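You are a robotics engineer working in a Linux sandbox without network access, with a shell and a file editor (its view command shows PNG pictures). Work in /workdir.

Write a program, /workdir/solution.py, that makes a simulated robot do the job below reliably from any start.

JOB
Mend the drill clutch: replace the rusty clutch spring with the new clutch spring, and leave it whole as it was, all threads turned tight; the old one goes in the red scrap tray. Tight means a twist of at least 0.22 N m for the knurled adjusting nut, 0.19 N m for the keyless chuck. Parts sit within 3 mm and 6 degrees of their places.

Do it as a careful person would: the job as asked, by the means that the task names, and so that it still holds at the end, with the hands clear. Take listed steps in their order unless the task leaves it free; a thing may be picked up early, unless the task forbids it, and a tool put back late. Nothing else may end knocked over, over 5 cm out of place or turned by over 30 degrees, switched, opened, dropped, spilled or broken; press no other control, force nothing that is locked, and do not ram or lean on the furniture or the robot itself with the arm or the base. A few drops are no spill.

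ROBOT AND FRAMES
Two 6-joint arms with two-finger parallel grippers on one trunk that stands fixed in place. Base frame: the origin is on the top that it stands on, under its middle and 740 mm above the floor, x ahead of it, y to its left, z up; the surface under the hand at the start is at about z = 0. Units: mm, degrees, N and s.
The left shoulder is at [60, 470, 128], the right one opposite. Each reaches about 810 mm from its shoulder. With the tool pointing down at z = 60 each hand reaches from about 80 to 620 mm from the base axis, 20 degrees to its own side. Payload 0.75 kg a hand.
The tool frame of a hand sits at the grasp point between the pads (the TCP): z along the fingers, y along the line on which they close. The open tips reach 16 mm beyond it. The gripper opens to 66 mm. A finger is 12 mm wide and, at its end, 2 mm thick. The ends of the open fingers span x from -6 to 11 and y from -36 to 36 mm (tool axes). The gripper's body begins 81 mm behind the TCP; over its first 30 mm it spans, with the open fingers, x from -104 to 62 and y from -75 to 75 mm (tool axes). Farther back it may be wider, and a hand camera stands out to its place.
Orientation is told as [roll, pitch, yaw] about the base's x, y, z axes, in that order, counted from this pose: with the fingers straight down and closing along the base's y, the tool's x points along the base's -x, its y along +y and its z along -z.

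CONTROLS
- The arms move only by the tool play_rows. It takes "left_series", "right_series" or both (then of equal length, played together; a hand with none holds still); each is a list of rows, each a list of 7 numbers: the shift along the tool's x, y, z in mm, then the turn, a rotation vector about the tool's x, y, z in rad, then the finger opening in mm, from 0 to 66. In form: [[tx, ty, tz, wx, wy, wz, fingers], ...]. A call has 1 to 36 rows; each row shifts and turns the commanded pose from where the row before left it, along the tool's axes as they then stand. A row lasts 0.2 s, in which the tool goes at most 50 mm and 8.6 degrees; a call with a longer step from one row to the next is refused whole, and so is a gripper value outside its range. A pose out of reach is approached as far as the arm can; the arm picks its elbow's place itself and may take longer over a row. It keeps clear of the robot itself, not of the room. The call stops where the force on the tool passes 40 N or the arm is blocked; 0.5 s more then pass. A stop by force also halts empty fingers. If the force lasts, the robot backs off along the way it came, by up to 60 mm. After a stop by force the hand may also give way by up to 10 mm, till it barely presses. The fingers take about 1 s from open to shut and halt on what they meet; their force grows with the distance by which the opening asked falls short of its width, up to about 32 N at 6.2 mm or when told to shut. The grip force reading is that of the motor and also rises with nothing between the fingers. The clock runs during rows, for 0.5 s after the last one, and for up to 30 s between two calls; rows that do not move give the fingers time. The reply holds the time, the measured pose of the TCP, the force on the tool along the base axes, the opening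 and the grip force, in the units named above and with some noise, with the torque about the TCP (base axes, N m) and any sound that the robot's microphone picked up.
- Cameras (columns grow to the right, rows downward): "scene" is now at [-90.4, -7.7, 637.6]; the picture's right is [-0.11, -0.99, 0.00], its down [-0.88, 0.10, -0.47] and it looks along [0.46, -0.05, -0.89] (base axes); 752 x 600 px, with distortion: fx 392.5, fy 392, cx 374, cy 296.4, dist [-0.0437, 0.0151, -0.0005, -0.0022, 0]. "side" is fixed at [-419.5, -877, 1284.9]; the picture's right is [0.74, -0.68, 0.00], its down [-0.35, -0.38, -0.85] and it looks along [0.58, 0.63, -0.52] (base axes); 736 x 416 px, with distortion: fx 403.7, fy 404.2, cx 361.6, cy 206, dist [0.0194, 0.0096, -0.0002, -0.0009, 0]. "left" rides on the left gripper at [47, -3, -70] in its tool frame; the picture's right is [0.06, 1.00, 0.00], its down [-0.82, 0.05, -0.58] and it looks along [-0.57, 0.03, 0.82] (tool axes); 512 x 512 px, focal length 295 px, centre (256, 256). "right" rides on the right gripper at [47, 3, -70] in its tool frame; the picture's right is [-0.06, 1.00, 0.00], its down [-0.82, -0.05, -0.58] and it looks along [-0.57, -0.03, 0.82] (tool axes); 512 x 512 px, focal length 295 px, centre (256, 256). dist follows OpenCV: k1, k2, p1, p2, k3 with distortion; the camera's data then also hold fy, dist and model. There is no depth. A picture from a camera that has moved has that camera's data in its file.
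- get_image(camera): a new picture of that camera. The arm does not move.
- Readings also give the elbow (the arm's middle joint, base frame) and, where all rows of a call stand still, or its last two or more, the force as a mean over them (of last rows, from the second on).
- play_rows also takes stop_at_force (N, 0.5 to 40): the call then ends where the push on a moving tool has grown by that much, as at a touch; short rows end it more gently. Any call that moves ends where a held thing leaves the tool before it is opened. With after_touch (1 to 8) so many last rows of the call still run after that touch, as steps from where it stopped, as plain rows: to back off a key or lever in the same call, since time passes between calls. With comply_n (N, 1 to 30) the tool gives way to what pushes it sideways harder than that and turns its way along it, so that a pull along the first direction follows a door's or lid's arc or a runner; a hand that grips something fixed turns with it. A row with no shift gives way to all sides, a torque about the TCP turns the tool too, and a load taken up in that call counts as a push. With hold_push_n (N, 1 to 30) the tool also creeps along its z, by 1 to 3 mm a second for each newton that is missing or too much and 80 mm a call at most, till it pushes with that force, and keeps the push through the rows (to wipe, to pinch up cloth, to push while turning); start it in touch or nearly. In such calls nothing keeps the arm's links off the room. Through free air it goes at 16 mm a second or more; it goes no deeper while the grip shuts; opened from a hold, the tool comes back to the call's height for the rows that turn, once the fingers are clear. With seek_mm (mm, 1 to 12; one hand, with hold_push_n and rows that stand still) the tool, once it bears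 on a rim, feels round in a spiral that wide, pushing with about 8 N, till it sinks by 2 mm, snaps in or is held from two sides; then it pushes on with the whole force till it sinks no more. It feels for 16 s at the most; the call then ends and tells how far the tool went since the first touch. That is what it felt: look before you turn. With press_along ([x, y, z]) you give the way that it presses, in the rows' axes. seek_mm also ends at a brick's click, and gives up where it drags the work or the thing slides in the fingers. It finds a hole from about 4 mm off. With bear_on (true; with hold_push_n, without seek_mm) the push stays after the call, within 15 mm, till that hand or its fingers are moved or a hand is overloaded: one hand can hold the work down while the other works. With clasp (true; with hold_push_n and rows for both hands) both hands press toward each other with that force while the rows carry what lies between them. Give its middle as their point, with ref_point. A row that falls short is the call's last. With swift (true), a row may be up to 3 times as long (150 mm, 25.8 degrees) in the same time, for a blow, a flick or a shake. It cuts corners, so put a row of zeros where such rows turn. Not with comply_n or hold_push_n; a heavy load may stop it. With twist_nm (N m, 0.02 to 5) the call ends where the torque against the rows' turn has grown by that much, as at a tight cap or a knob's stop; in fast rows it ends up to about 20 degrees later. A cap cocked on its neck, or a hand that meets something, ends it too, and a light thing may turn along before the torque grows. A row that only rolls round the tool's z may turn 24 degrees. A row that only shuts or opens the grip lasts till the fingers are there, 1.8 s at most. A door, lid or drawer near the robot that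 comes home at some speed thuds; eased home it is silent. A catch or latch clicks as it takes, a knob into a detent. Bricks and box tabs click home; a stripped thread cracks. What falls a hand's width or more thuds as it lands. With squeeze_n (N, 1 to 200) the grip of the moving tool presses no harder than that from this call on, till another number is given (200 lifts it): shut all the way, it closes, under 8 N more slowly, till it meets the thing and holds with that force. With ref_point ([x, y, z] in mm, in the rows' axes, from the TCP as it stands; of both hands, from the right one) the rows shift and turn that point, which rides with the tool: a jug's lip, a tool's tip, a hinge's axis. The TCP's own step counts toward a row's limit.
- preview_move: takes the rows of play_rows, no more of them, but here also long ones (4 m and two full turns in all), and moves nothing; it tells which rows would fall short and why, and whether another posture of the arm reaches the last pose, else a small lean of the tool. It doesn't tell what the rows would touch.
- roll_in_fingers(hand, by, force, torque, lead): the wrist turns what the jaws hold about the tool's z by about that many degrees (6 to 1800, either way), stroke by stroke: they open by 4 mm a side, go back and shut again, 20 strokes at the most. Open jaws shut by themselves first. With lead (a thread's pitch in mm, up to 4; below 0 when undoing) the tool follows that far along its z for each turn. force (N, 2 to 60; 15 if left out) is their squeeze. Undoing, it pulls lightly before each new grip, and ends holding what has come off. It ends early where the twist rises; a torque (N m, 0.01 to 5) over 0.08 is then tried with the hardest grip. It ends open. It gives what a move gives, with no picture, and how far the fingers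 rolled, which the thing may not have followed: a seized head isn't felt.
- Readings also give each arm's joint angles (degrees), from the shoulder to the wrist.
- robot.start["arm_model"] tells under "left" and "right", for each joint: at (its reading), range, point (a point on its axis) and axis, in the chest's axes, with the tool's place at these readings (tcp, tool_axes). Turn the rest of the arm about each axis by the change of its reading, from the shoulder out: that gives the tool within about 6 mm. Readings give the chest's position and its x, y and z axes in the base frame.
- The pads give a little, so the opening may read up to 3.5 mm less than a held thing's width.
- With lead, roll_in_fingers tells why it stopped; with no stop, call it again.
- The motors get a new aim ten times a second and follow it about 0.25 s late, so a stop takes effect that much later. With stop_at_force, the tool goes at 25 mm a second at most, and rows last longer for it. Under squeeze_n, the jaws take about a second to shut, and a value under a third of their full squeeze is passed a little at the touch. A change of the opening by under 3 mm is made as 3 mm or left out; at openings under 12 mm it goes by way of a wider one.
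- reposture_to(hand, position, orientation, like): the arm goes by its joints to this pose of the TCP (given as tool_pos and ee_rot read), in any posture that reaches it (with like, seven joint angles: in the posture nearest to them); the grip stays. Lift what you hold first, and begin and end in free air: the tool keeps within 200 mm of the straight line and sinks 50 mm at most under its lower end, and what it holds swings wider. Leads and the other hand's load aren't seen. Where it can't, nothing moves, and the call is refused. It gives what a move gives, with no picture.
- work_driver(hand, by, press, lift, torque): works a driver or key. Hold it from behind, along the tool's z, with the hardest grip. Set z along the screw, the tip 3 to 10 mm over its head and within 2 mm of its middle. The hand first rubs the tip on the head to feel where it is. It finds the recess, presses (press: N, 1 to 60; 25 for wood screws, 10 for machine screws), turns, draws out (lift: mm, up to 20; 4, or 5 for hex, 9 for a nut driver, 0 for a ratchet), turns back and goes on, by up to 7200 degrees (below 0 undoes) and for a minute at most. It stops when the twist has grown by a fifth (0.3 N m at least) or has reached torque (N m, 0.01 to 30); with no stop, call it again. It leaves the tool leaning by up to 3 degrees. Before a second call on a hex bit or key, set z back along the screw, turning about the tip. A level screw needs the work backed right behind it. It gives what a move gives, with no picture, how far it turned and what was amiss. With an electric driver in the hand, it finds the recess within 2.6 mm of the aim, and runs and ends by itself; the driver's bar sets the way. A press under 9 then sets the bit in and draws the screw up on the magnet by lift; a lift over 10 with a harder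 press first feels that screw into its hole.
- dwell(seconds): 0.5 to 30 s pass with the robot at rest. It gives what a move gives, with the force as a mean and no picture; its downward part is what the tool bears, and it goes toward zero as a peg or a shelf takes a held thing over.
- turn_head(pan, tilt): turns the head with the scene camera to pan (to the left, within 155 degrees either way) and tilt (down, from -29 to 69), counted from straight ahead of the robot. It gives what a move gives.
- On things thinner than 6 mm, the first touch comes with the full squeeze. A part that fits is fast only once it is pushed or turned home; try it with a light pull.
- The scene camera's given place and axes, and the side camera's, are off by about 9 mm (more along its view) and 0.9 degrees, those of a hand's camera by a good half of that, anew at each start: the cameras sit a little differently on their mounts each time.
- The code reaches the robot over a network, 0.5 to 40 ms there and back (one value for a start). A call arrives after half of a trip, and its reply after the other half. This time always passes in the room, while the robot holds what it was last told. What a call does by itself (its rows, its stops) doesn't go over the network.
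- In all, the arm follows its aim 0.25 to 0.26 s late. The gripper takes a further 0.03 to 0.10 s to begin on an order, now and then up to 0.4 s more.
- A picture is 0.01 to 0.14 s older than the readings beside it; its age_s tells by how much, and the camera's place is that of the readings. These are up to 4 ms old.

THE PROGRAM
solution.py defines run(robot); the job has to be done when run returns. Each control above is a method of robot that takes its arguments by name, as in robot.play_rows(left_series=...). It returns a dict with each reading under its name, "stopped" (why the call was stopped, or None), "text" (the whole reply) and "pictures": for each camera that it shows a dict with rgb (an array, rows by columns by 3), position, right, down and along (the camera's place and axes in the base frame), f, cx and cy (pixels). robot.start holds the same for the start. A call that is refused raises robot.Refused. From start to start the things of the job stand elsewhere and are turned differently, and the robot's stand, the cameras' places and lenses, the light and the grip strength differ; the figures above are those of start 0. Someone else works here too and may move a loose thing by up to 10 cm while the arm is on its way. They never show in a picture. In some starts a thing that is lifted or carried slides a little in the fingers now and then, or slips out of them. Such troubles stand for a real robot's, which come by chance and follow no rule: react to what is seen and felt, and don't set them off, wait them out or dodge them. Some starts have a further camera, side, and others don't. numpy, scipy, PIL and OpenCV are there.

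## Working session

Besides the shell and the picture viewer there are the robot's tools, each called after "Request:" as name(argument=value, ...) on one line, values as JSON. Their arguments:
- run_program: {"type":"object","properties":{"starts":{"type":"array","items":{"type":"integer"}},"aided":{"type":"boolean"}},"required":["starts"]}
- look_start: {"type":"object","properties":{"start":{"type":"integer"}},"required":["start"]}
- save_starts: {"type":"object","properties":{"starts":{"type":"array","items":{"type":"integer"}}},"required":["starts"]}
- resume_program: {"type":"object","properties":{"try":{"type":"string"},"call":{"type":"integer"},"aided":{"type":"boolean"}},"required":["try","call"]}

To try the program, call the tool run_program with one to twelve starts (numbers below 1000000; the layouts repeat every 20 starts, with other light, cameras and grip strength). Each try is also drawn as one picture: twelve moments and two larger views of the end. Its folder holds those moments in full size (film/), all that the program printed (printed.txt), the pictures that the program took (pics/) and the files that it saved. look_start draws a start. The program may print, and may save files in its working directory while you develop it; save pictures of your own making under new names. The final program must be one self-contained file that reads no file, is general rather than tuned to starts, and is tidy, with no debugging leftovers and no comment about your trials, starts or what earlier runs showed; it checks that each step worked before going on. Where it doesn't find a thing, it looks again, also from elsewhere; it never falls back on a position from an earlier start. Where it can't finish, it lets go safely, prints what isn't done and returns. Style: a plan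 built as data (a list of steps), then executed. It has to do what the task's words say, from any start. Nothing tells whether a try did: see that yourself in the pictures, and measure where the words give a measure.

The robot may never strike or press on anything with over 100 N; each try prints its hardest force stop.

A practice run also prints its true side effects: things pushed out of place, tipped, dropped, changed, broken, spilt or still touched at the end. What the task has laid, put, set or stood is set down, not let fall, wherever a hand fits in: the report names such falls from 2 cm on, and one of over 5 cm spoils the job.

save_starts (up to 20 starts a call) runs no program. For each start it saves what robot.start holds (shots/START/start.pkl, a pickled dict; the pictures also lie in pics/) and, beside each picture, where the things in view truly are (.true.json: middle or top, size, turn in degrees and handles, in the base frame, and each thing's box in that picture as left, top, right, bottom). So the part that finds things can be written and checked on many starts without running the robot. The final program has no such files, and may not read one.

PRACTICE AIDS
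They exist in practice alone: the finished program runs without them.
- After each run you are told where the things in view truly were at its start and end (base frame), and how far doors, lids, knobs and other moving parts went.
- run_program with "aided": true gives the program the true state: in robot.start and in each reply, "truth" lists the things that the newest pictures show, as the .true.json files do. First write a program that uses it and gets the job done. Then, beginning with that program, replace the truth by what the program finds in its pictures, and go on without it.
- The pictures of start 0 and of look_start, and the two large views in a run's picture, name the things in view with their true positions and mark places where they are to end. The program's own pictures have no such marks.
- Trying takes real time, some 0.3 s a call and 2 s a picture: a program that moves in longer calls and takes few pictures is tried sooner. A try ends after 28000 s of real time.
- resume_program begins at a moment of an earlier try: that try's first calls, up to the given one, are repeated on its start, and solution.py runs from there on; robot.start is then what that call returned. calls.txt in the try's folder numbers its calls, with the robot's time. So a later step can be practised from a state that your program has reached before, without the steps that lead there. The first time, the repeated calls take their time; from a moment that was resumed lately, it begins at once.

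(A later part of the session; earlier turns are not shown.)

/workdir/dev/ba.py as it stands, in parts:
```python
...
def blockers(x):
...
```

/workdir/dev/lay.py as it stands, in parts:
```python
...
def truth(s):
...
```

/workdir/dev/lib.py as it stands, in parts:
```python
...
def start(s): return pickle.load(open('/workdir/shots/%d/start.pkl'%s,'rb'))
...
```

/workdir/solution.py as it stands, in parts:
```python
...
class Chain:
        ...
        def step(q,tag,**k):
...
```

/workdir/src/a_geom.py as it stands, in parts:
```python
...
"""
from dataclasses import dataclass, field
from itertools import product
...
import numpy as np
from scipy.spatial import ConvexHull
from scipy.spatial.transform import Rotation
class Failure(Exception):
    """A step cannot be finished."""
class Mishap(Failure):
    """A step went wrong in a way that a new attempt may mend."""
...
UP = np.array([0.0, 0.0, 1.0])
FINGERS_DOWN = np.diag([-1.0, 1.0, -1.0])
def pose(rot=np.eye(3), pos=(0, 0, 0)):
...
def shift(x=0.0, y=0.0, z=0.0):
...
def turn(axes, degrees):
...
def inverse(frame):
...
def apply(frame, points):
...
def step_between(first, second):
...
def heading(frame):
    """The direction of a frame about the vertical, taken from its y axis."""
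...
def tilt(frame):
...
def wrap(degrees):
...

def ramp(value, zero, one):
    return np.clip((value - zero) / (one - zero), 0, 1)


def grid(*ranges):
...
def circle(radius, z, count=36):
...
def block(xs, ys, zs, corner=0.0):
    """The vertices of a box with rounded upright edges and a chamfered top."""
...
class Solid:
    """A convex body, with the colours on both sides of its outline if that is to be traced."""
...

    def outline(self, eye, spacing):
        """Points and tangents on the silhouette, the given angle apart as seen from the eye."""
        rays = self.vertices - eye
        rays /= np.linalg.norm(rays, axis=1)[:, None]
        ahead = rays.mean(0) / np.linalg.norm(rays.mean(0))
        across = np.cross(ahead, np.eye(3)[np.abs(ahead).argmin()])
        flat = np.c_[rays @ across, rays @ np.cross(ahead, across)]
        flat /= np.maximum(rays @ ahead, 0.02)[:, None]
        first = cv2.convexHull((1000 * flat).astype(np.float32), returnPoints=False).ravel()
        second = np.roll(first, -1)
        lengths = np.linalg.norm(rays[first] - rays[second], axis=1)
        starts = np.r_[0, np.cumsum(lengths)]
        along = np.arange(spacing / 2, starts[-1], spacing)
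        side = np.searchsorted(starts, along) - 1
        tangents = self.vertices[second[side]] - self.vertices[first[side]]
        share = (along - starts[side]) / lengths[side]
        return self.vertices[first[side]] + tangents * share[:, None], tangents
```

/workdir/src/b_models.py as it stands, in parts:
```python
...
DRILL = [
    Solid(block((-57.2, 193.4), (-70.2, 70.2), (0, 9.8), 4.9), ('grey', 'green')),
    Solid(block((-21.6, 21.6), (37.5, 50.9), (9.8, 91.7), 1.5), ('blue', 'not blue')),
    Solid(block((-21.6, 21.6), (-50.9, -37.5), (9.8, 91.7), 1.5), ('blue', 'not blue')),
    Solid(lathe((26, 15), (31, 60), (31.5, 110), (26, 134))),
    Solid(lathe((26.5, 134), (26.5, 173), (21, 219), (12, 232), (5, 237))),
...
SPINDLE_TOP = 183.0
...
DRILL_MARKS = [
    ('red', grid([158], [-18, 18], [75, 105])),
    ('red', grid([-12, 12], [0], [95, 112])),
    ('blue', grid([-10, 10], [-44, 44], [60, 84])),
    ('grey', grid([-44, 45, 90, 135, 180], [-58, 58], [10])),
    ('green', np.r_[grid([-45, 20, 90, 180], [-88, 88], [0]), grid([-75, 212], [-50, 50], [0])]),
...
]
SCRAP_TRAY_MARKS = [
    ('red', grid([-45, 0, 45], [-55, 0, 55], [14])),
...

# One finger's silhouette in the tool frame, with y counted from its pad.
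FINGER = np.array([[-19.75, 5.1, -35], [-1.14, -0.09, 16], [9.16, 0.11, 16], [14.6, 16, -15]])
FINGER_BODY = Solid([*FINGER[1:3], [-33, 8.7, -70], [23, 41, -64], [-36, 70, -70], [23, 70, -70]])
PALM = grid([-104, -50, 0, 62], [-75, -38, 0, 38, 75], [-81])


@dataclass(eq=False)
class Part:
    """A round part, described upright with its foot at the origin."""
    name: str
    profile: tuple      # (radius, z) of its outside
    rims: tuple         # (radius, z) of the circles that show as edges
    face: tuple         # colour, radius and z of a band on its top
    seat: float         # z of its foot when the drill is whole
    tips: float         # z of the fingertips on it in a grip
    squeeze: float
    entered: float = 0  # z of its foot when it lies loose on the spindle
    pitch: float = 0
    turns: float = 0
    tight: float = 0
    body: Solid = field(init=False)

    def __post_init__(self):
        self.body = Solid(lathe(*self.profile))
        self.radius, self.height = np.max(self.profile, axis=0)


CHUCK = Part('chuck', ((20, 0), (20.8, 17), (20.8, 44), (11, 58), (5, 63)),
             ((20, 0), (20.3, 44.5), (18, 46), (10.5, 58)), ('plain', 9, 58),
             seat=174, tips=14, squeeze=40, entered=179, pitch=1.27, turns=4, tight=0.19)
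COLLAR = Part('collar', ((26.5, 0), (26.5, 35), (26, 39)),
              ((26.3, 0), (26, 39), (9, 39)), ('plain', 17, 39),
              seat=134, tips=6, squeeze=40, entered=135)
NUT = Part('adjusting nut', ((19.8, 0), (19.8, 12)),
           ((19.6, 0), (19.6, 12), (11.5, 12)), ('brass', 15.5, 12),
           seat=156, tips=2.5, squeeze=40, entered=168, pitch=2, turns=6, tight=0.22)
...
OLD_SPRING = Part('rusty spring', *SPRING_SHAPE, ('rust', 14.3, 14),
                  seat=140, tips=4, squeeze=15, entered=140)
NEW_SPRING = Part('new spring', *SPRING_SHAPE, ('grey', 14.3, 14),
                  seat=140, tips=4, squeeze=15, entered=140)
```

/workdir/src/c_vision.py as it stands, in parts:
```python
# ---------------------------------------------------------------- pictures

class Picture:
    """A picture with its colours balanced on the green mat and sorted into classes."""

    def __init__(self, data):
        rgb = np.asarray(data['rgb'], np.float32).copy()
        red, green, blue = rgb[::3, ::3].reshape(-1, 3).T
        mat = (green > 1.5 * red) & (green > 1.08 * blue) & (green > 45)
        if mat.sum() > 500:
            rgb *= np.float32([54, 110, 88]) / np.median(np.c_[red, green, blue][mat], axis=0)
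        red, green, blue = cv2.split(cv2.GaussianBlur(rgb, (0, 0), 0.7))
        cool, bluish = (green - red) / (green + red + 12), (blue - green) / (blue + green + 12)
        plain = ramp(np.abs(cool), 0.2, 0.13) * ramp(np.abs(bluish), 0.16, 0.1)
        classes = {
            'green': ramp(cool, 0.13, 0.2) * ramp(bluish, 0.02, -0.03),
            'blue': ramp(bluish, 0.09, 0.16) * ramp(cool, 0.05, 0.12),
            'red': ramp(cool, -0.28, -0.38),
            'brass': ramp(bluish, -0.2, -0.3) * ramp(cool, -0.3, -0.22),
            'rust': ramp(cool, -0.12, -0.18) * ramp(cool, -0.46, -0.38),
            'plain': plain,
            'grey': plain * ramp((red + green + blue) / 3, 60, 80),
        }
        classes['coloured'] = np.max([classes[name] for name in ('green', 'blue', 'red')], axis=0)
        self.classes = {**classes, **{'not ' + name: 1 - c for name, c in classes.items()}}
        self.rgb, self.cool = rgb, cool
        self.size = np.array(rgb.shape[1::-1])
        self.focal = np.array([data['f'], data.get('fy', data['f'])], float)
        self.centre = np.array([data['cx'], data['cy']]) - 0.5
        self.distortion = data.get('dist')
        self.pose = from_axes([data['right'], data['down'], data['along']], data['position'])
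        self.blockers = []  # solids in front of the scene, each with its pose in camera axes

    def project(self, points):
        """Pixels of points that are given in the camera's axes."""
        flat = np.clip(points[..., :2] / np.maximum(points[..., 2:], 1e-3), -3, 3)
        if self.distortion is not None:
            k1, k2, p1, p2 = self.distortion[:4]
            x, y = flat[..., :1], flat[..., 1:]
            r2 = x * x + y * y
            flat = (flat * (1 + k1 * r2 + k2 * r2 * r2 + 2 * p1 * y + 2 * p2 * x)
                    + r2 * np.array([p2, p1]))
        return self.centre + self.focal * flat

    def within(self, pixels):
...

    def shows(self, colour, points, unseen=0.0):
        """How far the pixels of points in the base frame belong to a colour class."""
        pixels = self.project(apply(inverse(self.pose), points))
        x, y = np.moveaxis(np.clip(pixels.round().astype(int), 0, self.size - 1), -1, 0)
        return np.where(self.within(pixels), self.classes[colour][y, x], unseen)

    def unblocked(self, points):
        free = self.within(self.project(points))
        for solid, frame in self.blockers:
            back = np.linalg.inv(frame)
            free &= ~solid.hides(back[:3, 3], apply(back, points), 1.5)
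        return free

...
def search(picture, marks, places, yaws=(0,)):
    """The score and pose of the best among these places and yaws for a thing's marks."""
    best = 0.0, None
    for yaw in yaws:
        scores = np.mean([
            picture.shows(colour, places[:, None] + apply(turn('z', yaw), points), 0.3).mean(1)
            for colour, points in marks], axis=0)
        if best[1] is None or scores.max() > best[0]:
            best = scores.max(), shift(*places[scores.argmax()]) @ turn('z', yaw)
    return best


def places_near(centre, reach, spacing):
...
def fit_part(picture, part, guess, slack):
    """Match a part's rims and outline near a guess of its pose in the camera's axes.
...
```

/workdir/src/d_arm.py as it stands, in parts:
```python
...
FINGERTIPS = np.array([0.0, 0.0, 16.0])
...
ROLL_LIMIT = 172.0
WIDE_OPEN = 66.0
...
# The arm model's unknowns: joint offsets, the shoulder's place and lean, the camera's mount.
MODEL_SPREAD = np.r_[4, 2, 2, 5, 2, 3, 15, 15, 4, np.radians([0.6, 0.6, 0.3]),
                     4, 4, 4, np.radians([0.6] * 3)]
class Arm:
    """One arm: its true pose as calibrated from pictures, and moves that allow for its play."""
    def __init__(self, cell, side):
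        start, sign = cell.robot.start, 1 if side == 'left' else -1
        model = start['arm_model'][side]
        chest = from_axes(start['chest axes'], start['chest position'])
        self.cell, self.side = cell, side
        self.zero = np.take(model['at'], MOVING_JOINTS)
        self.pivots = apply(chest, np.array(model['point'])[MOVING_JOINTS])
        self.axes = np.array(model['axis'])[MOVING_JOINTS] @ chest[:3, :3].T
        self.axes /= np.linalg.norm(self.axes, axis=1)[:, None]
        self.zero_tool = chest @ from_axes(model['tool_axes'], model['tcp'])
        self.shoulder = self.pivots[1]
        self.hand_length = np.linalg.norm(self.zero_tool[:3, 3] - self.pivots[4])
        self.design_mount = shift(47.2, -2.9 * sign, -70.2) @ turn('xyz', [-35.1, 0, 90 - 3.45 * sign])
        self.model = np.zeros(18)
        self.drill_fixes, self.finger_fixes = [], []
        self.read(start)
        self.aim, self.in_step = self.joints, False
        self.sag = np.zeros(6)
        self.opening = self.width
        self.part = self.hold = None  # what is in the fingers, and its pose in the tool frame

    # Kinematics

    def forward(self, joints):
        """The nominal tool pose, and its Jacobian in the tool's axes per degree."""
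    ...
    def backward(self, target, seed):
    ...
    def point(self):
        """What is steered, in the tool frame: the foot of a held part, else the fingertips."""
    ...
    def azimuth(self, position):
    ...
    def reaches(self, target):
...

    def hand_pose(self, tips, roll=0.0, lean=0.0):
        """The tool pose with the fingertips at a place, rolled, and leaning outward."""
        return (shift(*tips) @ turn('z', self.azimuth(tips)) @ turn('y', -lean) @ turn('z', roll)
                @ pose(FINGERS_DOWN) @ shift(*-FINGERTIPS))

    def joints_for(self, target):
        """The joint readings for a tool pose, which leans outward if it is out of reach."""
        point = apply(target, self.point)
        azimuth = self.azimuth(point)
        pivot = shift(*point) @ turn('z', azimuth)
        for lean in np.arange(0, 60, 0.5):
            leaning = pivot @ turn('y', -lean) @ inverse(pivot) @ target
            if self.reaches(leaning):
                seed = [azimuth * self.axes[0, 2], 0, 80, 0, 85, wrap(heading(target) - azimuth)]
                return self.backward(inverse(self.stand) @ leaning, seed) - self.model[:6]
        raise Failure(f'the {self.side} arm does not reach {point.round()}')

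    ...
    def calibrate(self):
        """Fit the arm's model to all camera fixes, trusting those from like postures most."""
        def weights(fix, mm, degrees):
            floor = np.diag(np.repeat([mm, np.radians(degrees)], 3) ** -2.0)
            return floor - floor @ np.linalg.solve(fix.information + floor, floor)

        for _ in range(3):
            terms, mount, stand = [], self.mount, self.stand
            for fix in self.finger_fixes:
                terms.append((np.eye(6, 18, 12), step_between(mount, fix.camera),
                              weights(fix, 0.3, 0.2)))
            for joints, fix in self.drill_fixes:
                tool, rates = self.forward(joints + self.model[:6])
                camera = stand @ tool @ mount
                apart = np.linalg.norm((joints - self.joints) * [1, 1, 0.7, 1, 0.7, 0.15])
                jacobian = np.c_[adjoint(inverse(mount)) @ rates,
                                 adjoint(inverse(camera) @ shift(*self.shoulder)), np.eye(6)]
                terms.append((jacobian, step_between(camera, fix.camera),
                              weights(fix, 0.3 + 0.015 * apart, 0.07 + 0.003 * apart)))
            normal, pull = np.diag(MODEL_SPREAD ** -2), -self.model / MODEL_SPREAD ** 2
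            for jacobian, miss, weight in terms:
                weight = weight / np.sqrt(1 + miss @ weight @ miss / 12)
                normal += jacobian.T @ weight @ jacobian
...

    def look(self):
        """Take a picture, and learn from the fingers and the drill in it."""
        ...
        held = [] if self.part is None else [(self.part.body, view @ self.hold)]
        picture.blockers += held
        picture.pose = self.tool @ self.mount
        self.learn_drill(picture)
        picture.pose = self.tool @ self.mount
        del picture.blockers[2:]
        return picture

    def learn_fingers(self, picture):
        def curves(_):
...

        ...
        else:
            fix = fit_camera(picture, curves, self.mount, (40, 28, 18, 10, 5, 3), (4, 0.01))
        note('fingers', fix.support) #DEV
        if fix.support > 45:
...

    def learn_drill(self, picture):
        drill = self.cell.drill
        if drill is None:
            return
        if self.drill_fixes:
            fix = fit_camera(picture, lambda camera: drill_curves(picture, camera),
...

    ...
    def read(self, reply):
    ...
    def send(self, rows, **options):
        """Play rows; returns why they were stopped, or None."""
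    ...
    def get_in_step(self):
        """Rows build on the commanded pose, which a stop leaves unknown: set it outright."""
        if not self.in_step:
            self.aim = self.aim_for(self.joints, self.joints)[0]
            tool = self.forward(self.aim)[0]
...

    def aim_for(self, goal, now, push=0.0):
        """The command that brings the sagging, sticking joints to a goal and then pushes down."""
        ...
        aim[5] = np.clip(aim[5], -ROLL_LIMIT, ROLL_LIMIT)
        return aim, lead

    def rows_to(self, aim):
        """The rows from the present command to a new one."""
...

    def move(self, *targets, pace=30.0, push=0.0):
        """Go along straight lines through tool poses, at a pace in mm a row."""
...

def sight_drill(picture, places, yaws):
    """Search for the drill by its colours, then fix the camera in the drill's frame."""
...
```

```bash
cd /workdir; python3 - <<'E'
import re
def sub(f,a,b):
    s=open(f).read(); assert s.count(a)==1,(f,a,s.count(a)); open(f,'w').write(s.replace(a,b))
f='src/a_geom.py'
sub(f,'from scipy.spatial import ConvexHull','from scipy.spatial import ConvexHull, cKDTree')
sub(f,'''def ramp(value''','''def apart(first, second):
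    """The horizontal distance between points."""
    return np.linalg.norm((first - second)[..., :2], axis=-1)


def at_height(point, z):
    return np.r_[point[:2], z]


def ramp(value''')
sub(f,'''    def outline(self''','''    def covers(self, points, grow):
        """Whether points lie under the body or near that, as seen from above."""
        sides = ConvexHull(self.vertices[:, :2]).equations
        return (points[:, :2] @ sides[:, :2].T + sides[:, 2]).max(1) < grow

    def outline(self''')
f='src/b_models.py'
s=open(f).read()
a=s.index('SCRAP_TRAY_MARKS'); b=s.index('# One finger')
s=s[:a]+'''

@dataclass(eq=False)
class Tray:
    name: str
    colour: str
    size: tuple

    def __post_init__(self):
        x, y, z = np.divide(self.size, [2, 2, 1])
        level = (z + TRAY_FLOOR) / 2
        self.body = Solid(block((-x, x), (-y, y), (0, z), 2))
        self.marks = [
            (self.colour, grid([10 - x, 0, x - 10], [10 - y, 0, y - 10], [level])),
            ('not ' + self.colour, np.r_[grid([-x - 15, x + 15], [10 - y, 0, y - 10], [level]),
                                         grid([10 - x, 0, x - 10], [-y - 15, y + 15], [level])]),
            ('green', grid([-x - 18, x + 18], [-y - 18, y + 18], [0])),
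        ]


TRAY_FLOOR = 4.0
SCRAP_TRAY = Tray('scrap tray', 'red', (110, 130, 25))
SPARES_TRAY = Tray('spares tray', 'blue', (90, 110, 12))

'''+s[b:]
s=s.replace('''PALM = grid([-104, -50, 0, 62], [-75, -38, 0, 38, 75], [-81])
''','''OPEN_HAND = np.r_[grid([-104, -50, 10, 70], [-75, -25, 25, 75], [-70, -120]),
                  grid([-25, 20], [-62, 62], [-35]), grid([-10, 14], [-48, 48], [-10]),
                  grid([-30, 4, 34], [-36, 0, 36], [16])]
''')
s=s.replace('''    tight: float = 0
    body: Solid = field(init=False)
''','''    tight: float = 0
''').replace('''        self.radius, self.height = np.max(self.profile, axis=0)
''','''        self.radius, self.height = np.max(self.profile, axis=0)
        self.marks = [(self.face[0], circle(*self.face[1:], 16)),
                      ('coloured', circle(self.radius + 4 + self.height / 6, self.height / 2, 16))]
''')
open(f,'w').write(s)
sub('src/a_geom.py','import dataclass, field','import dataclass')
f='src/c_vision.py'
sub(f,"r2 = x * x + y * y","r2 = np.minimum(x * x + y * y, 2)")
sub(f,'''        self.blockers = []  # solids in front of the scene, each with its pose in camera axes
''','''        self.blockers = []  # solids in front of the scene, each with its pose in camera axes
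        self.clear = np.ones(rgb.shape[:2], bool)
''')
s=open(f).read(); a=s.index('    def shows(self'); b=s.index('    def unblocked')
s=s[:a]+'''    def share(self, colour, points):
        """How far each group of points in the base frame shows a colour; unseen ones add doubt."""
        pixels = self.project(apply(inverse(self.pose), points))
        x, y = np.moveaxis(np.clip(pixels.round().astype(int), 0, self.size - 1), -1, 0)
        seen = self.within(pixels) & self.clear[y, x]
        return np.average(np.where(seen, self.classes[colour][y, x], 0.3), axis=-1,
                          weights=np.where(seen, 1, 0.25))

    def mask_blockers(self):
        pixels = grid(*(np.arange(2, length, 4) for length in self.size))
        far = 1000 * np.c_[(pixels - self.centre) / self.focal, np.ones(len(pixels))]
        coarse = self.unblocked(far).reshape(self.size[0] // 4, -1).T
        self.clear = coarse.repeat(4, axis=0).repeat(4, axis=1)

'''+s[b:]
s=s.replace('''        scores = np.mean([
            picture.shows(colour, places[:, None] + apply(turn('z', yaw), points), 0.3).mean(1)
            for colour, points in marks], axis=0)
''','''        scores = np.mean([picture.share(colour, places[:, None] + apply(turn('z', yaw), points))
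                          for colour, points in marks], axis=0)
''').replace('''        if best[1] is None or scores.max() > best[0]:
            best = scores.max(), shift(*places[scores.argmax()]) @ turn('z', yaw)
''','''        if best[1] is None or scores.max() > best[0]:
            top = places[scores.argmax()]
            alike = (scores > scores.max() - 0.01) & (apart(places, top) < 20)
            best = scores.max(), shift(*places[alike].mean(0)) @ turn('z', yaw)
''')
open(f,'w').write(s)

f='src/d_arm.py'
sub(f,"np.r_[4, 2, 2, 5, 2, 3, 15, 15, 4,","np.r_[6, 2, 2, 5, 2, 3, 40, 40, 4,")
sub(f,'''        self.aim, self.in_step = self.joints, False
        self.sag''','''        self.goal, self.aim, self.in_step = self.joints, self.joints, False
        self.sag''')
sub(f,'''        self.part = self.hold = None  # what is in the fingers, and its pose in the tool frame
''','''        self.part = self.hold = None  # what is in the fingers, and its pose in the tool frame
        self.spin = 0.0  # how far that part is turned against the tool
''')
s=open(f).read(); a=s.index('    def hand_pose'); b=s.index('    def joints_for')
s=s[:a]+'''    def upright(self, position, roll=0.0):
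        """An upright frame at a position that faces away from the shoulder, but for the roll."""
        return shift(*position) @ turn('z', self.azimuth(position) + roll)

    def hand_pose(self, tips, roll=0.0, lean=0.0, pad=3.0):
        """The tool pose with the fingertips at a place, so far along their pads."""
        return (self.upright(tips, roll) @ turn('y', -lean) @ pose(FINGERS_DOWN)
                @ shift(*-FINGERTIPS) @ shift(x=-pad))

    def carry_pose(self, foot, roll=0.0):
        """The tool pose that holds the part upright with its foot at a place."""
        return self.upright(foot, roll) @ inverse(self.hold)

    def lean_for(self, tips):
        """The least outward lean with which the fingertips reach a place."""
        return next((lean for lean in range(45) if self.reaches(self.hand_pose(tips, 0, lean))), 90)

'''+s[b:]
s=s.replace("apart = np.linalg.norm((joints","unlike = np.linalg.norm((joints").replace("0.015 * apart, 0.07 + 0.003 * apart","0.015 * unlike, 0.07 + 0.003 * unlike")
s=s.replace('''        picture.blockers += held
''','''        picture.blockers += held
        picture.mask_blockers()
''').replace('''        del picture.blockers[2:]
''','''        del picture.blockers[2:]
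        if self.drill_fixes:
            self.cell.learn_bench(picture)
''').replace('''        drill = self.cell.drill
        if drill is None:
            return
''','''        drill = self.cell.drill
        if drill is None:
            return
''')
s=s.replace('''                self.aim, self.in_step = self.joints, False
                return''','''                self.goal, self.aim, self.in_step = self.joints, self.joints, False
                return''')
s=s.replace("self.aim_for(self.joints, self.joints)[0]","self.aim_for(self.joints, self.joints)").replace("        return aim, lead\n","        return aim\n")
a=s.index('    def move(self'); b=s.index('def sight_drill')
s=s[:a]+'''    def between(self, first, second, share):
        """The joints on the way between two postures, with the tool going round the shoulder."""
        x, y, z = np.transpose([self.forward(joints)[0][:3, 3] - self.shoulder
                                for joints in (first, second)])
        radius, angle, height = np.array([np.hypot(x, y), np.unwrap(np.arctan2(y, x)), z]) @ [
            1 - share, share]
        joints = first + (second - first) * share
        tool = self.forward(joints)[0]
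        tool[:3, 3] = self.shoulder + [radius * np.cos(angle), radius * np.sin(angle), height]
        return self.backward(tool, joints)

    def move(self, *targets, pace=30.0, push=0.0):
        """Go through tool poses at a pace in mm a row."""
        self.get_in_step()
        rows, now = [], self.joints
        for target in targets:
            begin, self.goal = now, self.joints_for(target)
            way = self.forward(self.goal)[0][:3, 3] - self.forward(begin)[0][:3, 3]
            count = int(np.linalg.norm(way) / pace) + 1
            for share in np.arange(1, count + 1) / count:
                joints = self.between(begin, self.goal, share)
                rows += self.rows_to(self.aim_for(joints, now, push))
                now = joints
        rows += [[0] * 6 + [self.opening]] * (len(rows) > 2)
        stop = self.send(rows)
        note('move', self.side, len(rows), apply(self.tool, self.point), 'miss', self.miss(target), self.goal - self.joints, stop) #DEV
        if stop:
            raise Mishap(f'the {self.side} arm was stopped: {stop}')

    def miss(self, target):
        return apply(self.tool, self.point) - apply(target, self.point)

    def settle(self, target, within=0.7, height=1.2, tries=4):
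        """Correct the pose in free air till the steered point is on its target."""
        for _ in range(tries):
            miss = self.miss(target)
            askew = np.abs(self.joints_for(target) - self.joints)[3:].max()
            if np.hypot(*miss[:2]) < within and abs(miss[2]) < height and askew < 1.5:
                break
            self.move(target)
            self.learn_sag(0.35)

    def learn_sag(self, gain):
        self.sag[:5] = np.clip(self.sag + gain * (self.goal - self.joints), -0.6, 0.6)[:5]

    def roll_to(self, angle, rise=0.0, push=0.0, **options):
        """Turn the wrist joint, anticlockwise from above as it grows; returns why it stopped."""
        self.get_in_step()
        rows = self.rows_to(self.aim_for(self.goal, self.goal, push))
        degrees = angle - self.aim[5]
        count = int(abs(degrees) / 21) + 1
        rows += [[0, 0, -rise / count, 0, 0, -np.radians(degrees / count), self.opening]] * count
        rolled = np.r_[self.goal[:5], angle], np.r_[self.aim[:5], angle]
        self.goal, self.aim = (self.backward(self.forward(joints)[0] @ shift(z=-rise), joints)
                               for joints in rolled)
        stop = self.send(rows, **options)
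        note('roll', self.side, angle, round(self.joints[5], 1), apply(self.tool, self.point), self.goal - self.joints, 'w', self.width, 'T', self.twist, stop) #DEV
        return stop

    def nudge_roll(self, degrees):
        self.in_step = False
        self.send([[0, 0, 0, 0, 0, -np.radians(degrees), self.opening]])
        self.goal = self.joints

    def fingers(self, opening, **options):
        self.opening = opening
        self.send([[0] * 6 + [opening]], **options)
        note('fingers', opening, self.width, apply(self.tool, FINGERTIPS)) #DEV


'''+s[b:].rstrip()+'\n\n\n'
s=s.replace("note('fingers', fix.support)","note('finger fix', fix.support)")
open(f,'w').write(s)
E
cat > src/e_cell.py <<'E'
# ---------------------------------------------------------------- the workplace

BENCH = grid(np.arange(-250, 751, 10), np.arange(-750, 751, 10), [0])
UNKNOWN_HEIGHT = 200.0
VIEW_HEIGHT = 290.0
LOOSE_THING_RANGE = 130.0


class Cell:
    """The robot, and what it has found out about the things around it."""

    def __init__(self, robot):
        self.robot = robot
        self.arms = [Arm(self, side) for side in ('left', 'right')]
        self.worker = self.active = None
        self.drill = None
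        self.places = {}  # the pose of each tray, and of each part that is not in a hand
        self.bare = np.zeros(len(BENCH), bool)
        self.heard = ''

    def call(self, name, **arguments):
        try:
            reply = getattr(self.robot, name)(**arguments)
        except self.robot.Refused as refusal:
            raise Mishap(f'{name} was refused: {refusal}') from None
        if name != 'get_image':
            for arm in self.arms:
                arm.read(reply)
        self.heard += ''.join(line for line in reply['text'].splitlines() if 'heard' in line)
        return reply

    def picture(self, camera):
        return Picture(self.call('get_image', camera=camera)['pictures'][camera])

    # What is where

    def position(self, thing):
        return self.places[thing][:3, 3]

    def axis(self, z):
        return apply(self.drill, z * UP)

    def on_spindle(self, thing):
        return thing in self.places and self.position(thing)[2] > 100

    def holder(self, part):
        return next((arm for arm in self.arms if arm.part is part), None)

    @property
    def top(self):
        return max([SPINDLE_TOP] + [self.position(part)[2] + part.height
                                    for part in self.places if self.on_spindle(part)])

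    def learn_bench(self, picture):
        self.bare |= picture.share('green', BENCH[:, None]) > 0.8

    def obstacles(self, ignored=()):
        """Points on all that may stand on the bench: the known things, and what was not seen."""
        heights = np.where(self.bare, -1.0, UNKNOWN_HEIGHT)
        solids = [(solid, self.drill) for solid in DRILL]
        solids += [(thing.body, place) for thing, place in self.places.items()]
        for solid, place in solids:
            heights[solid.covers(apply(inverse(place), BENCH), 25)] = -1
        for solid, place in solids:
            if not any(solid is thing.body for thing in ignored):
                under = solid.covers(apply(inverse(place), BENCH), 4)
                heights[under] = np.maximum(heights[under], apply(place, solid.vertices)[:, 2].max())
        return cKDTree(np.vstack([BENCH[heights > z] + z * UP for z in range(0, 200, 15)]))

    def best_grip(self, arm, spots, lean=0.0, ignored=(), costs=0.0):
        """The spot for the fingertips, and the roll, that leave the open hand most room."""
        rolls = np.arange(-90, 91, 15)
        hands = np.array([[apply(arm.hand_pose(spot, roll, lean), OPEN_HAND) for roll in rolls]
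                          for spot in spots])
        room = self.obstacles(ignored).query(hands, distance_upper_bound=35)[0].min(2)
        merit = np.minimum(room, 35) - 0.05 * np.abs(rolls) - np.reshape(costs, (-1, 1))
        spot, roll = np.unravel_index(merit.argmax(), merit.shape)
        note('best grip', spots[spot], rolls[roll], room[spot, roll]) #DEV
        return spots[spot], rolls[roll]

    def parking_spot(self, arm, part):
        """A free place near the drill for a part's foot, and the roll to set it down with."""
        spots = BENCH[self.bare & (BENCH[:, :2] % 20 == 10).all(1)]
        radius = apart(spots, apply(arm.stand, arm.shoulder))
        spots = spots[(radius > 210) & (radius < 440)]
        for thing in self.places:
            spots = spots[apart(spots, self.position(thing)) > (125 if isinstance(thing, Tray) else 85)]
        if not len(spots):
            raise Failure(f'no room was seen for the {part.name}')
        tips, roll = self.best_grip(arm, spots + part.tips * UP,
                                    costs=0.04 * apart(spots, self.axis(0)))
        return at_height(tips, 0), roll

    def carrier(self, *places):
        """The arm that reaches these places with the least lean, and that lean."""
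        arm = min(self.arms, key=lambda arm: (max(map(arm.lean_for, places)),
                                              apart(places[0], arm.shoulder)))
        return arm, max(map(arm.lean_for, places))

    # Getting about

    def use(self, arm):
        """Clear the way for an arm, and calibrate it on the drill if that is yet to be done."""
        for other in self.arms:
            if other is not arm:
                self.rest(other)
        if len(arm.drill_fixes) < 3:
            self.calibrate(arm)

    def rest(self, arm):
        home = at_height(arm.shoulder, 310) + [240, 0, 0]
        if np.linalg.norm(apply(arm.tool, FINGERTIPS) - home) > 40:
            self.travel(arm, arm.hand_pose(home))

    def calibrate(self, arm):
        for radius, swing, roll in ((250, 0, 0), (330, 0, 30), (400, 0, -30), (300, 20, -20),
                                    (300, -20, 20), (200, 0, 0), (380, 0, 0)):
            angle = arm.azimuth(self.axis(0)) + swing
            tips = arm.shoulder + apply(turn('z', angle), [radius, 0, 0])
            self.travel(arm, arm.hand_pose(at_height(tips, VIEW_HEIGHT), roll))
            picture = arm.look()
            if arm.drill_fixes:
                for tray in SCRAP_TRAY, SPARES_TRAY:
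                    self.spot_tray(picture, tray)
            if len(arm.drill_fixes) >= 3 and arm.finger_fixes:
                return
        raise Failure(f'the {arm.side} hand camera did not make out the drill')

    def travel(self, arm, target):
        """Go to a tool pose at a height that clears the drill, unless it is a short hop."""
        here, there = apply(arm.tool, arm.point), apply(target, arm.point)
        level = max(here[2], there[2])
        if apart(here, there) > 25:
            level = max(level, self.top + 15)
        way = [shift(z=level - here[2]) @ arm.tool] * int(level > here[2] + 8)
        way += [shift(z=level - there[2]) @ target] * int(level > there[2] + 8)
        arm.move(*way, target)

    # Looking for things

    def overviews(self):
        """Pictures of the whole bench: those at hand first, then new ones from other places."""
        fixed = [name for name in ('scene', 'side') if name in self.robot.start['pictures']]
        for name in fixed:
            yield Picture(self.robot.start['pictures'][name])
        if 'head pan, tilt' in self.robot.start:
            for pan in 35, -35, 0:
                self.call('turn_head', pan=pan, tilt=58)
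                yield self.picture('scene')
        for arm in self.arms:
            self.travel(arm, arm.hand_pose(at_height(arm.shoulder * [1, 0.6, 1], 310) + [150, 0, 0]))
            yield arm.look()
            self.rest(arm)

    def views(self, arm, near):
        """Hand pictures of the bench: of a place first, then around it ever farther out."""
        shoulder = apply(arm.stand, arm.shoulder)
        for short, swing in (60, 0), (130, 0), (80, 20), (80, -20), (160, 40), (160, -40), (-30, 0):
            radius = np.clip(apart(near, shoulder) - short, 170, 520)
            tips = shoulder + apply(turn('z', arm.azimuth(near) + swing), [radius, 0, 0])
            first = (short, swing) == (60, 0)
            tips[2] = self.top + 20 if first else VIEW_HEIGHT
            self.travel(arm, arm.hand_pose(tips) if arm.part is None else arm.carry_pose(tips))
            yield arm.look()

    def spot_tray(self, picture, tray, anywhere=False):
        """Look for a tray in a picture, and note its place if it is there."""
        places = BENCH[::2] if anywhere or tray not in self.places else places_near(
            at_height(self.position(tray), 0), LOOSE_THING_RANGE, 10)
        _, place = search(picture, tray.marks, places, range(0, 180, 15))
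        score, place = search(picture, tray.marks, places_near(place[:3, 3], 15, 3),
                              heading(place) + np.array([0, -5, 5, -10, 10]))
        note('tray', tray.name, round(score, 2), place[:2, 3], heading(place)) #DEV
        if score > 0.86:
            self.places[tray] = place
        return score > 0.86

    def floor(self, picture, part, position):
        """The height of what a loose part stands on, told by the colour around it."""
        ring = at_height(position, 0) + circle(part.radius + 8, 0)
        return 0.0 if picture.share('green', ring) > picture.share('coloured', ring) / 2 else TRAY_FLOOR

    def match(self, picture, part, position, slack):
        """The quality of the best match of an upright part near a position, and where it is."""
        quality, found = fit_part(picture, part, inverse(picture.pose) @ shift(*position), slack)
        note('match', part.name, round(quality, 2), position, apply(picture.pose, found[:3, 3]), lambda: show(picture, part, found)) #DEV
        return quality, apply(picture.pose, found[:3, 3])

    def spot_part(self, picture, part, near, reach):
        """Look for a part that stands on the bench or in a tray, and note its place if so."""
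        places = places_near(at_height(near, 2), reach, 3)
        for other in self.places:
            if isinstance(other, Part) and other is not part:
                places = places[apart(places, self.position(other)) > other.radius + 10]
        for _ in range(3):
            score, place = search(picture, part.marks, places)
            note('spot', part.name, round(score, 2), place[:3, 3]) #DEV
            if score < 0.65:
                break
            position = at_height(place[:3, 3], self.floor(picture, part, place[:3, 3]))
            quality, position = self.match(picture, part, position, (10, 10, 0, 0))
            if quality > GOOD_MATCH:
                self.move_record(part, position)
                return True
            places = places[apart(places, place[:3, 3]) > 15]
        return False

    def move_record(self, part, position):
        self.places[part] = pose(self.places.get(part, np.eye(4))[:3, :3], position)

    def find(self, arm, part):
        """Find a loose part again, from as many places as it takes."""
        near = self.position(part)
        for count, picture in enumerate(self.views(arm, near)):
            if self.spot_part(picture, part, near, LOOSE_THING_RANGE if count < 2 else 330):
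                for tray in SCRAP_TRAY, SPARES_TRAY:
                    self.spot_tray(picture, tray)
                return
        raise Failure(f'the {part.name} was not found')


E
cat > src/f_job.py <<'E'
# ---------------------------------------------------------------- handling

STROKE_END = 160.0
TURNING_PAD = 1.0
CLEAR_OF_SPINDLE = SPINDLE_TOP + 8


def close_on(arm, part):
    arm.fingers(0, squeeze_n=part.squeeze)
    if not grips(arm, part):
        raise Mishap(f'the fingers missed the {part.name}')


def grips(arm, part):
    return -4.5 < arm.width - 2 * part.radius < 2


def open_for(arm, part):
    arm.fingers(min(WIDE_OPEN, 2 * part.radius + 20))


def take_hold(cell, arm, part):
    """Note that the part between the shut fingers now goes with the hand."""
    place = cell.places.pop(part)
    arm.spin = heading(place) - heading(arm.tool)
    arm.part, arm.hold = part, inverse(arm.tool) @ place @ turn('z', -arm.spin)
    lean = np.degrees(np.arctan2(-arm.hold[0, 2], -arm.hold[2, 2]))
    arm.hold = shift(arm.hold[0, 3], 0, arm.hold[2, 3]) @ turn('y', lean) @ pose(FINGERS_DOWN)


def let_go(cell, arm):
    part = arm.part
    cell.places[part] = shift(*apply(arm.tool, arm.point)) @ turn('z', heading(arm.tool) + arm.spin)
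    arm.part = None
    open_for(arm, part)


def check_hold(arm):
    """See how the part sits in the fingers, since it may have slid; returns the picture."""
    part = arm.part
    if not grips(arm, part):
        raise Mishap(f'the {part.name} slipped out')
    picture = arm.look()
    for slack in (4, 0.6, 4, 4), (10, 0.6, 14, 16):
        quality, found = fit_part(picture, part, inverse(arm.mount) @ arm.hold, slack)
        change = step_between(arm.hold, arm.mount @ found)
        note('hold', part.name, round(quality, 2), (arm.mount @ found)[:3, 3], 'change', change[:3], np.degrees(change[4]), lambda: show(picture, part, found)) #DEV
        if quality > GOOD_MATCH and np.abs(change[:3]).max() < slack[0] - 1:
            break
    if quality < GOOD_MATCH:
        raise Mishap(f'the {part.name} is not seen upright in the fingers')
    arm.hold = arm.mount @ found
    arm.hold[1, 3] = 0
    return picture


def reach_down(cell, arm, part, lean=0.0, pad=3.0):
    """Put the open fingers around a part on the spindle."""
    foot = cell.position(part)
    open_for(arm, part)
    if apart(apply(arm.tool, FINGERTIPS), foot) > 8:
        cell.travel(arm, arm.hand_pose(cell.axis(cell.top + 14), 0, lean, pad))
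        arm.look()
        arm.settle(arm.hand_pose(cell.axis(cell.top + 14), 0, lean, pad), 1.5, 5)
    grip = arm.hand_pose(cell.axis(foot[2] + part.tips), 0, lean, pad)
    arm.move(grip, pace=12)
    quality, seen = cell.match(arm.look(), part, cell.axis(foot[2]), (2, 2, 8, 0))
    if quality < GOOD_MATCH:
        raise Mishap(f'the {part.name} is not seen on the spindle')
    if abs(seen[2] - foot[2]) > 3:
        cell.move_record(part, cell.axis(seen[2]))
    arm.settle(arm.hand_pose(cell.axis(cell.position(part)[2] + part.tips), 0, lean, pad))


def lift_off(cell, arm):
    """Draw the held part up the spindle till it is clear."""
    roll = heading(arm.tool) - arm.azimuth(cell.axis(0))
    arm.move(arm.carry_pose(cell.axis(CLEAR_OF_SPINDLE + 4), roll), pace=8)
    if apply(arm.tool, arm.point)[2] < SPINDLE_TOP:
        raise Mishap(f'the {arm.part.name} does not come off')


def take_off(cell, part, destination):
    arm, lean = cell.carrier(cell.axis(CLEAR_OF_SPINDLE + part.tips), *destination)
    cell.use(arm)
    reach_down(cell, arm, part, lean)
    close_on(arm, part)
    take_hold(cell, arm, part)
    lift_off(cell, arm)
    return arm


def pick_up(cell, part, destination):
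    """Pick a loose part up, checking its place all the way down."""
    arm, _ = cell.carrier(cell.position(part), *destination)
    cell.use(arm)
    arm.fingers(WIDE_OPEN)
    cell.find(arm, part)
    if cell.carrier(cell.position(part), *destination)[0] is not arm and arm.lean_for(cell.position(part)):
        raise Mishap(f'the {part.name} lies nearer the other arm')
    lean = max(map(arm.lean_for, (cell.position(part), *destination)))
    _, roll = cell.best_grip(arm, [cell.position(part) + part.tips * UP], lean,
                             (part, SCRAP_TRAY, SPARES_TRAY))

    def around(z):
        return arm.hand_pose(cell.position(part) + z * UP, roll, lean)

    def look_closely(slack):
        quality, seen = cell.match(arm.look(), part, cell.position(part), slack)
        if quality < GOOD_MATCH:
            raise Mishap(f'the {part.name} is no longer where it was')
        cell.move_record(part, seen)

    cell.travel(arm, around(part.height + 25))
    look_closely((14, 14, 0, 0))
    open_for(arm, part)
    arm.settle(around(part.height + 10), 1.5, 5)
    arm.move(around(part.tips + 2), pace=10)
    look_closely((6, 6, 3, 0))
    arm.settle(around(part.tips), 1.0)
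    close_on(arm, part)
    take_hold(cell, arm, part)
    arm.move(shift(z=25) @ arm.tool, pace=10)
    check_hold(arm)
    return arm


def fetch(cell, part, *destination):
    """The arm that holds a part, after taking it from wherever it is."""
    take = take_off if cell.on_spindle(part) else pick_up
    return cell.holder(part) or take(cell, part, destination)


def set_down(cell, arm, foot, roll):
    """Lower the held part till it stands, let go and come up."""
    part = arm.part
    arm.move(arm.carry_pose(foot + 8 * UP, roll), pace=12)
    for push in 2, 5:
        arm.move(arm.carry_pose(foot - UP, roll), pace=4, push=push)
        if apply(arm.tool, arm.point)[2] < foot[2] + 2:
            break
    if not grips(arm, part) or apply(arm.tool, arm.point)[2] > foot[2] + 8:
        raise Mishap(f'the {part.name} did not come down to its place')
    arm.move(arm.tool)
    let_go(cell, arm)
    cell.move_record(part, at_height(cell.position(part), foot[2]))
    arm.move(shift(z=part.height + 20) @ arm.tool, pace=15)
    quality, seen = cell.match(arm.look(), part, cell.position(part), (8, 8, 0, 0))
    if quality < GOOD_MATCH:
        raise Mishap(f'the {part.name} does not stand where it was put')
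    cell.move_record(part, seen)


def regrip(cell, arm, part, angle):
    """Turn the open hand back around a part on the spindle, and grip it again."""
    open_for(arm, part)
    tips = cell.axis(cell.position(part)[2] + part.tips)
    arm.goal = arm.joints_for(arm.hand_pose(tips, arm.joints[5] + arm.model[5], pad=0))
    if arm.roll_to(angle):
        raise Mishap(f'the open hand met something at the {part.name}')
    arm.learn_sag(0.5)
    arm.settle(arm.hand_pose(tips, angle + arm.model[5], pad=TURNING_PAD), 1.2, 2.0, 2)
    close_on(arm, part)


def stroke(cell, arm, part, sense, **options):
    """Turn a threaded part as far as the wrist goes, off (1) or on (-1); returns the turn."""
    regrip(cell, arm, part, -sense * STROKE_END)
    begin, foot = arm.joints[5], cell.position(part)[2]
    travel = sense * part.pitch * 2 * STROKE_END / 360
    rise = np.clip(foot + travel, part.seat, part.entered) - foot
    stop = arm.roll_to(sense * STROKE_END, rise, **options)
    cell.move_record(part, cell.axis(foot + rise))
    return abs(arm.joints[5] - begin), stop


# ---------------------------------------------------------------- the steps

def survey(cell):
    """Find the drill and the trays."""
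    for picture in cell.overviews():
        if cell.drill is None:
            near_robot = BENCH[(BENCH[:, 0] > 0) & (apart(BENCH, 0) < 560)]
            score, drill = search(picture, DRILL_MARKS, near_robot, range(0, 360, 12))
            note('drill seen', score, drill[:3, 3], heading(drill)) #DEV
            if score < 0.6:
                continue
            _, cell.drill = search(picture, DRILL_MARKS, places_near(drill[:3, 3], 12, 3),
                                   heading(drill) + np.arange(-9, 10, 3))
            cell.learn_bench(picture)
            for part in OLD_SPRING, NUT, COLLAR, CHUCK:
                cell.places[part] = cell.drill @ shift(z=part.seat)
        if all([tray in cell.places or cell.spot_tray(picture, tray)
                for tray in (SCRAP_TRAY, SPARES_TRAY)]):
            cell.move_record(NEW_SPRING, at_height(cell.position(SPARES_TRAY), TRAY_FLOOR))
            cell.worker = min(cell.arms, key=lambda arm: apart(arm.shoulder, cell.axis(0)))
            return
    raise Failure('the drill and both trays were not found')


def unscrew(cell, part):
    """Undo a threaded part till a light pull lifts it, and draw it off."""
    arm = cell.worker
    if not cell.on_spindle(part):
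        return
    cell.use(arm)
    reach_down(cell, arm, part, pad=TURNING_PAD)
    turned = 360 * (cell.position(part)[2] - part.seat) / part.pitch
    while turned < 360 * (part.turns + 4):
        angle, stop = stroke(cell, arm, part, 1)
        if stop:
            raise Mishap(f'the {part.name} does not turn: {stop}')
        turned += angle - 5
        if turned > 360 * part.turns + 30:
            gripped = arm.tool
            arm.move(shift(z=9) @ gripped, pace=4)
            if arm.tool[2, 3] > gripped[2, 3] + 4 and grips(arm, part):
                cell.places[part] = arm.tool @ inverse(gripped) @ cell.places[part]
                take_hold(cell, arm, part)
                lift_off(cell, arm)
                return
            arm.move(gripped)
    raise Failure(f'the {part.name} does not come off')


def park(cell, part):
    """Stand a part on a free place of the bench."""
    arm = fetch(cell, part)
    spot, roll = cell.parking_spot(arm, part)
    cell.travel(arm, arm.carry_pose(spot + 45 * UP, roll))
    picture = check_hold(arm)
    set_down(cell, arm, spot, roll)


def scrap(cell, part):
    """Lay a part in the middle of the scrap tray."""
    arm = fetch(cell, part, cell.position(SCRAP_TRAY))
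    check_hold(arm)
    if not any(cell.spot_tray(picture, SCRAP_TRAY, anywhere=count > 1)
               for count, picture in enumerate(cell.views(arm, cell.position(SCRAP_TRAY)))):
        raise Failure('the scrap tray was not found')
    middle = at_height(cell.position(SCRAP_TRAY), TRAY_FLOOR)
    lean = tilt(arm.hold)
    _, roll = cell.best_grip(arm, [middle + part.tips * UP], lean, (SCRAP_TRAY,))
    cell.travel(arm, arm.carry_pose(middle + 40 * UP, roll))
    share = check_hold(arm).share('red', middle + circle(36, 0))
    note('red', share) #DEV
    if share < 0.7:
        raise Mishap('the scrap tray is no longer where it was')
    set_down(cell, arm, middle, roll)


def put_on(cell, part):
    """Lower a part onto the spindle, and leave it lying loose there."""
    arm = fetch(cell, part, cell.axis(CLEAR_OF_SPINDLE + part.tips))
    above = cell.axis(CLEAR_OF_SPINDLE)
    roll = wrap(heading(cell.drill) - arm.spin - arm.azimuth(above)) if part is COLLAR else 0
    cell.travel(arm, arm.carry_pose(above + 6 * UP, roll))
    check_hold(arm)
    arm.settle(arm.carry_pose(above, roll))
    check_hold(arm)
    arm.settle(arm.carry_pose(above, roll))
    for push in 2, 5:
        arm.move(arm.carry_pose(cell.axis(part.entered - 1), roll), pace=5, push=push)
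        if apply(arm.tool, arm.point)[2] < part.entered + 2:
            break
    else:
        raise Mishap(f'the {part.name} does not go down the spindle')
    arm.move(arm.tool)
    let_go(cell, arm)
    cell.move_record(part, cell.axis(part.entered))
    quality, seen = cell.match(arm.look(), part, cell.axis(part.entered), (2, 2, 8, 0))
    if quality < GOOD_MATCH or seen[2] > part.entered + 3:
        raise Mishap(f'the {part.name} does not lie in its place on the spindle')


def screw_on(cell, part):
    """Run a threaded part down to its seat, and tighten it."""
    arm = cell.worker
    cell.use(arm)
    reach_down(cell, arm, part, pad=TURNING_PAD)
    for _ in range(int(part.turns) + 6):
        _, stop = stroke(cell, arm, part, -1, push=2, twist_nm=0.2)
        if stop and tighten(arm, part):
            break
    else:
        raise Mishap(f'the {part.name} turns without getting tight')
    open_for(arm, part)
    cell.move_record(part, cell.axis(part.seat))
    arm.roll_to(0)
    quality, seen = cell.match(arm.look(), part, cell.axis(part.seat), (1.5, 1.5, 10, 0))
    if quality < GOOD_MATCH or abs(seen[2] - part.seat) > 3:
        raise Failure(f'the {part.name} is tight but not on its seat')


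def tighten(arm, part):
    """Turn on by single degrees till the twist is well above what counts as tight."""
    twists = []
    while len(twists) < 30 and arm.joints[5] > 3 - ROLL_LIMIT:
        arm.nudge_roll(-1)
        twists.append(arm.twist)
        note('tighten', round(arm.joints[5], 1), arm.twist, arm.width) #DEV
        if arm.twist > part.tight + 0.2 or sum(t > part.tight + 0.12 for t in twists) > 2:
            return True
    return False


def snap_on(cell, part):
    """Press a part that lies loose on its seat till it snaps home."""
    arm = cell.worker
    cell.use(arm)
    reach_down(cell, arm, part)
    cell.heard = ''
    close_on(arm, part)
    gripped = arm.tool
    for push in range(12, 40, 4):
        arm.move(gripped, push=push)
        if 'snap' in cell.heard:
            break
    arm.move(gripped)
    open_for(arm, part)
    if 'snap' not in cell.heard:
        raise Mishap(f'the {part.name} did not snap home')
    cell.move_record(part, cell.axis(part.seat))


def withdraw(cell):
    for arm in cell.arms:
        cell.rest(arm)


PLAN = [
    ('find the drill and the trays', survey),
    ('unscrew the chuck', unscrew, CHUCK),
    ('set the chuck aside', park, CHUCK),
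    ('pull the collar off and set it aside', park, COLLAR),
    ('unscrew the adjusting nut', unscrew, NUT),
    ('set the nut aside', park, NUT),
    ('put the rusty spring in the scrap tray', scrap, OLD_SPRING),
    ('put the new spring on', put_on, NEW_SPRING),
    ('put the nut on', put_on, NUT),
    ('screw the nut tight', screw_on, NUT),
    ('put the collar on', put_on, COLLAR),
    ('press the collar home', snap_on, COLLAR),
    ('put the chuck on', put_on, CHUCK),
    ('screw the chuck tight', screw_on, CHUCK),
    ('clear the hands', withdraw),
]
ATTEMPTS = 4


def recover(cell):
    """After a mishap, give up a part that has slipped out, and free the hands."""
    for arm in cell.arms:
        if arm.part is not None and not grips(arm, arm.part):
            part = arm.part
            let_go(cell, arm)
            cell.move_record(part, at_height(cell.position(part), 0))
        if arm.part is None and arm.opening < WIDE_OPEN:
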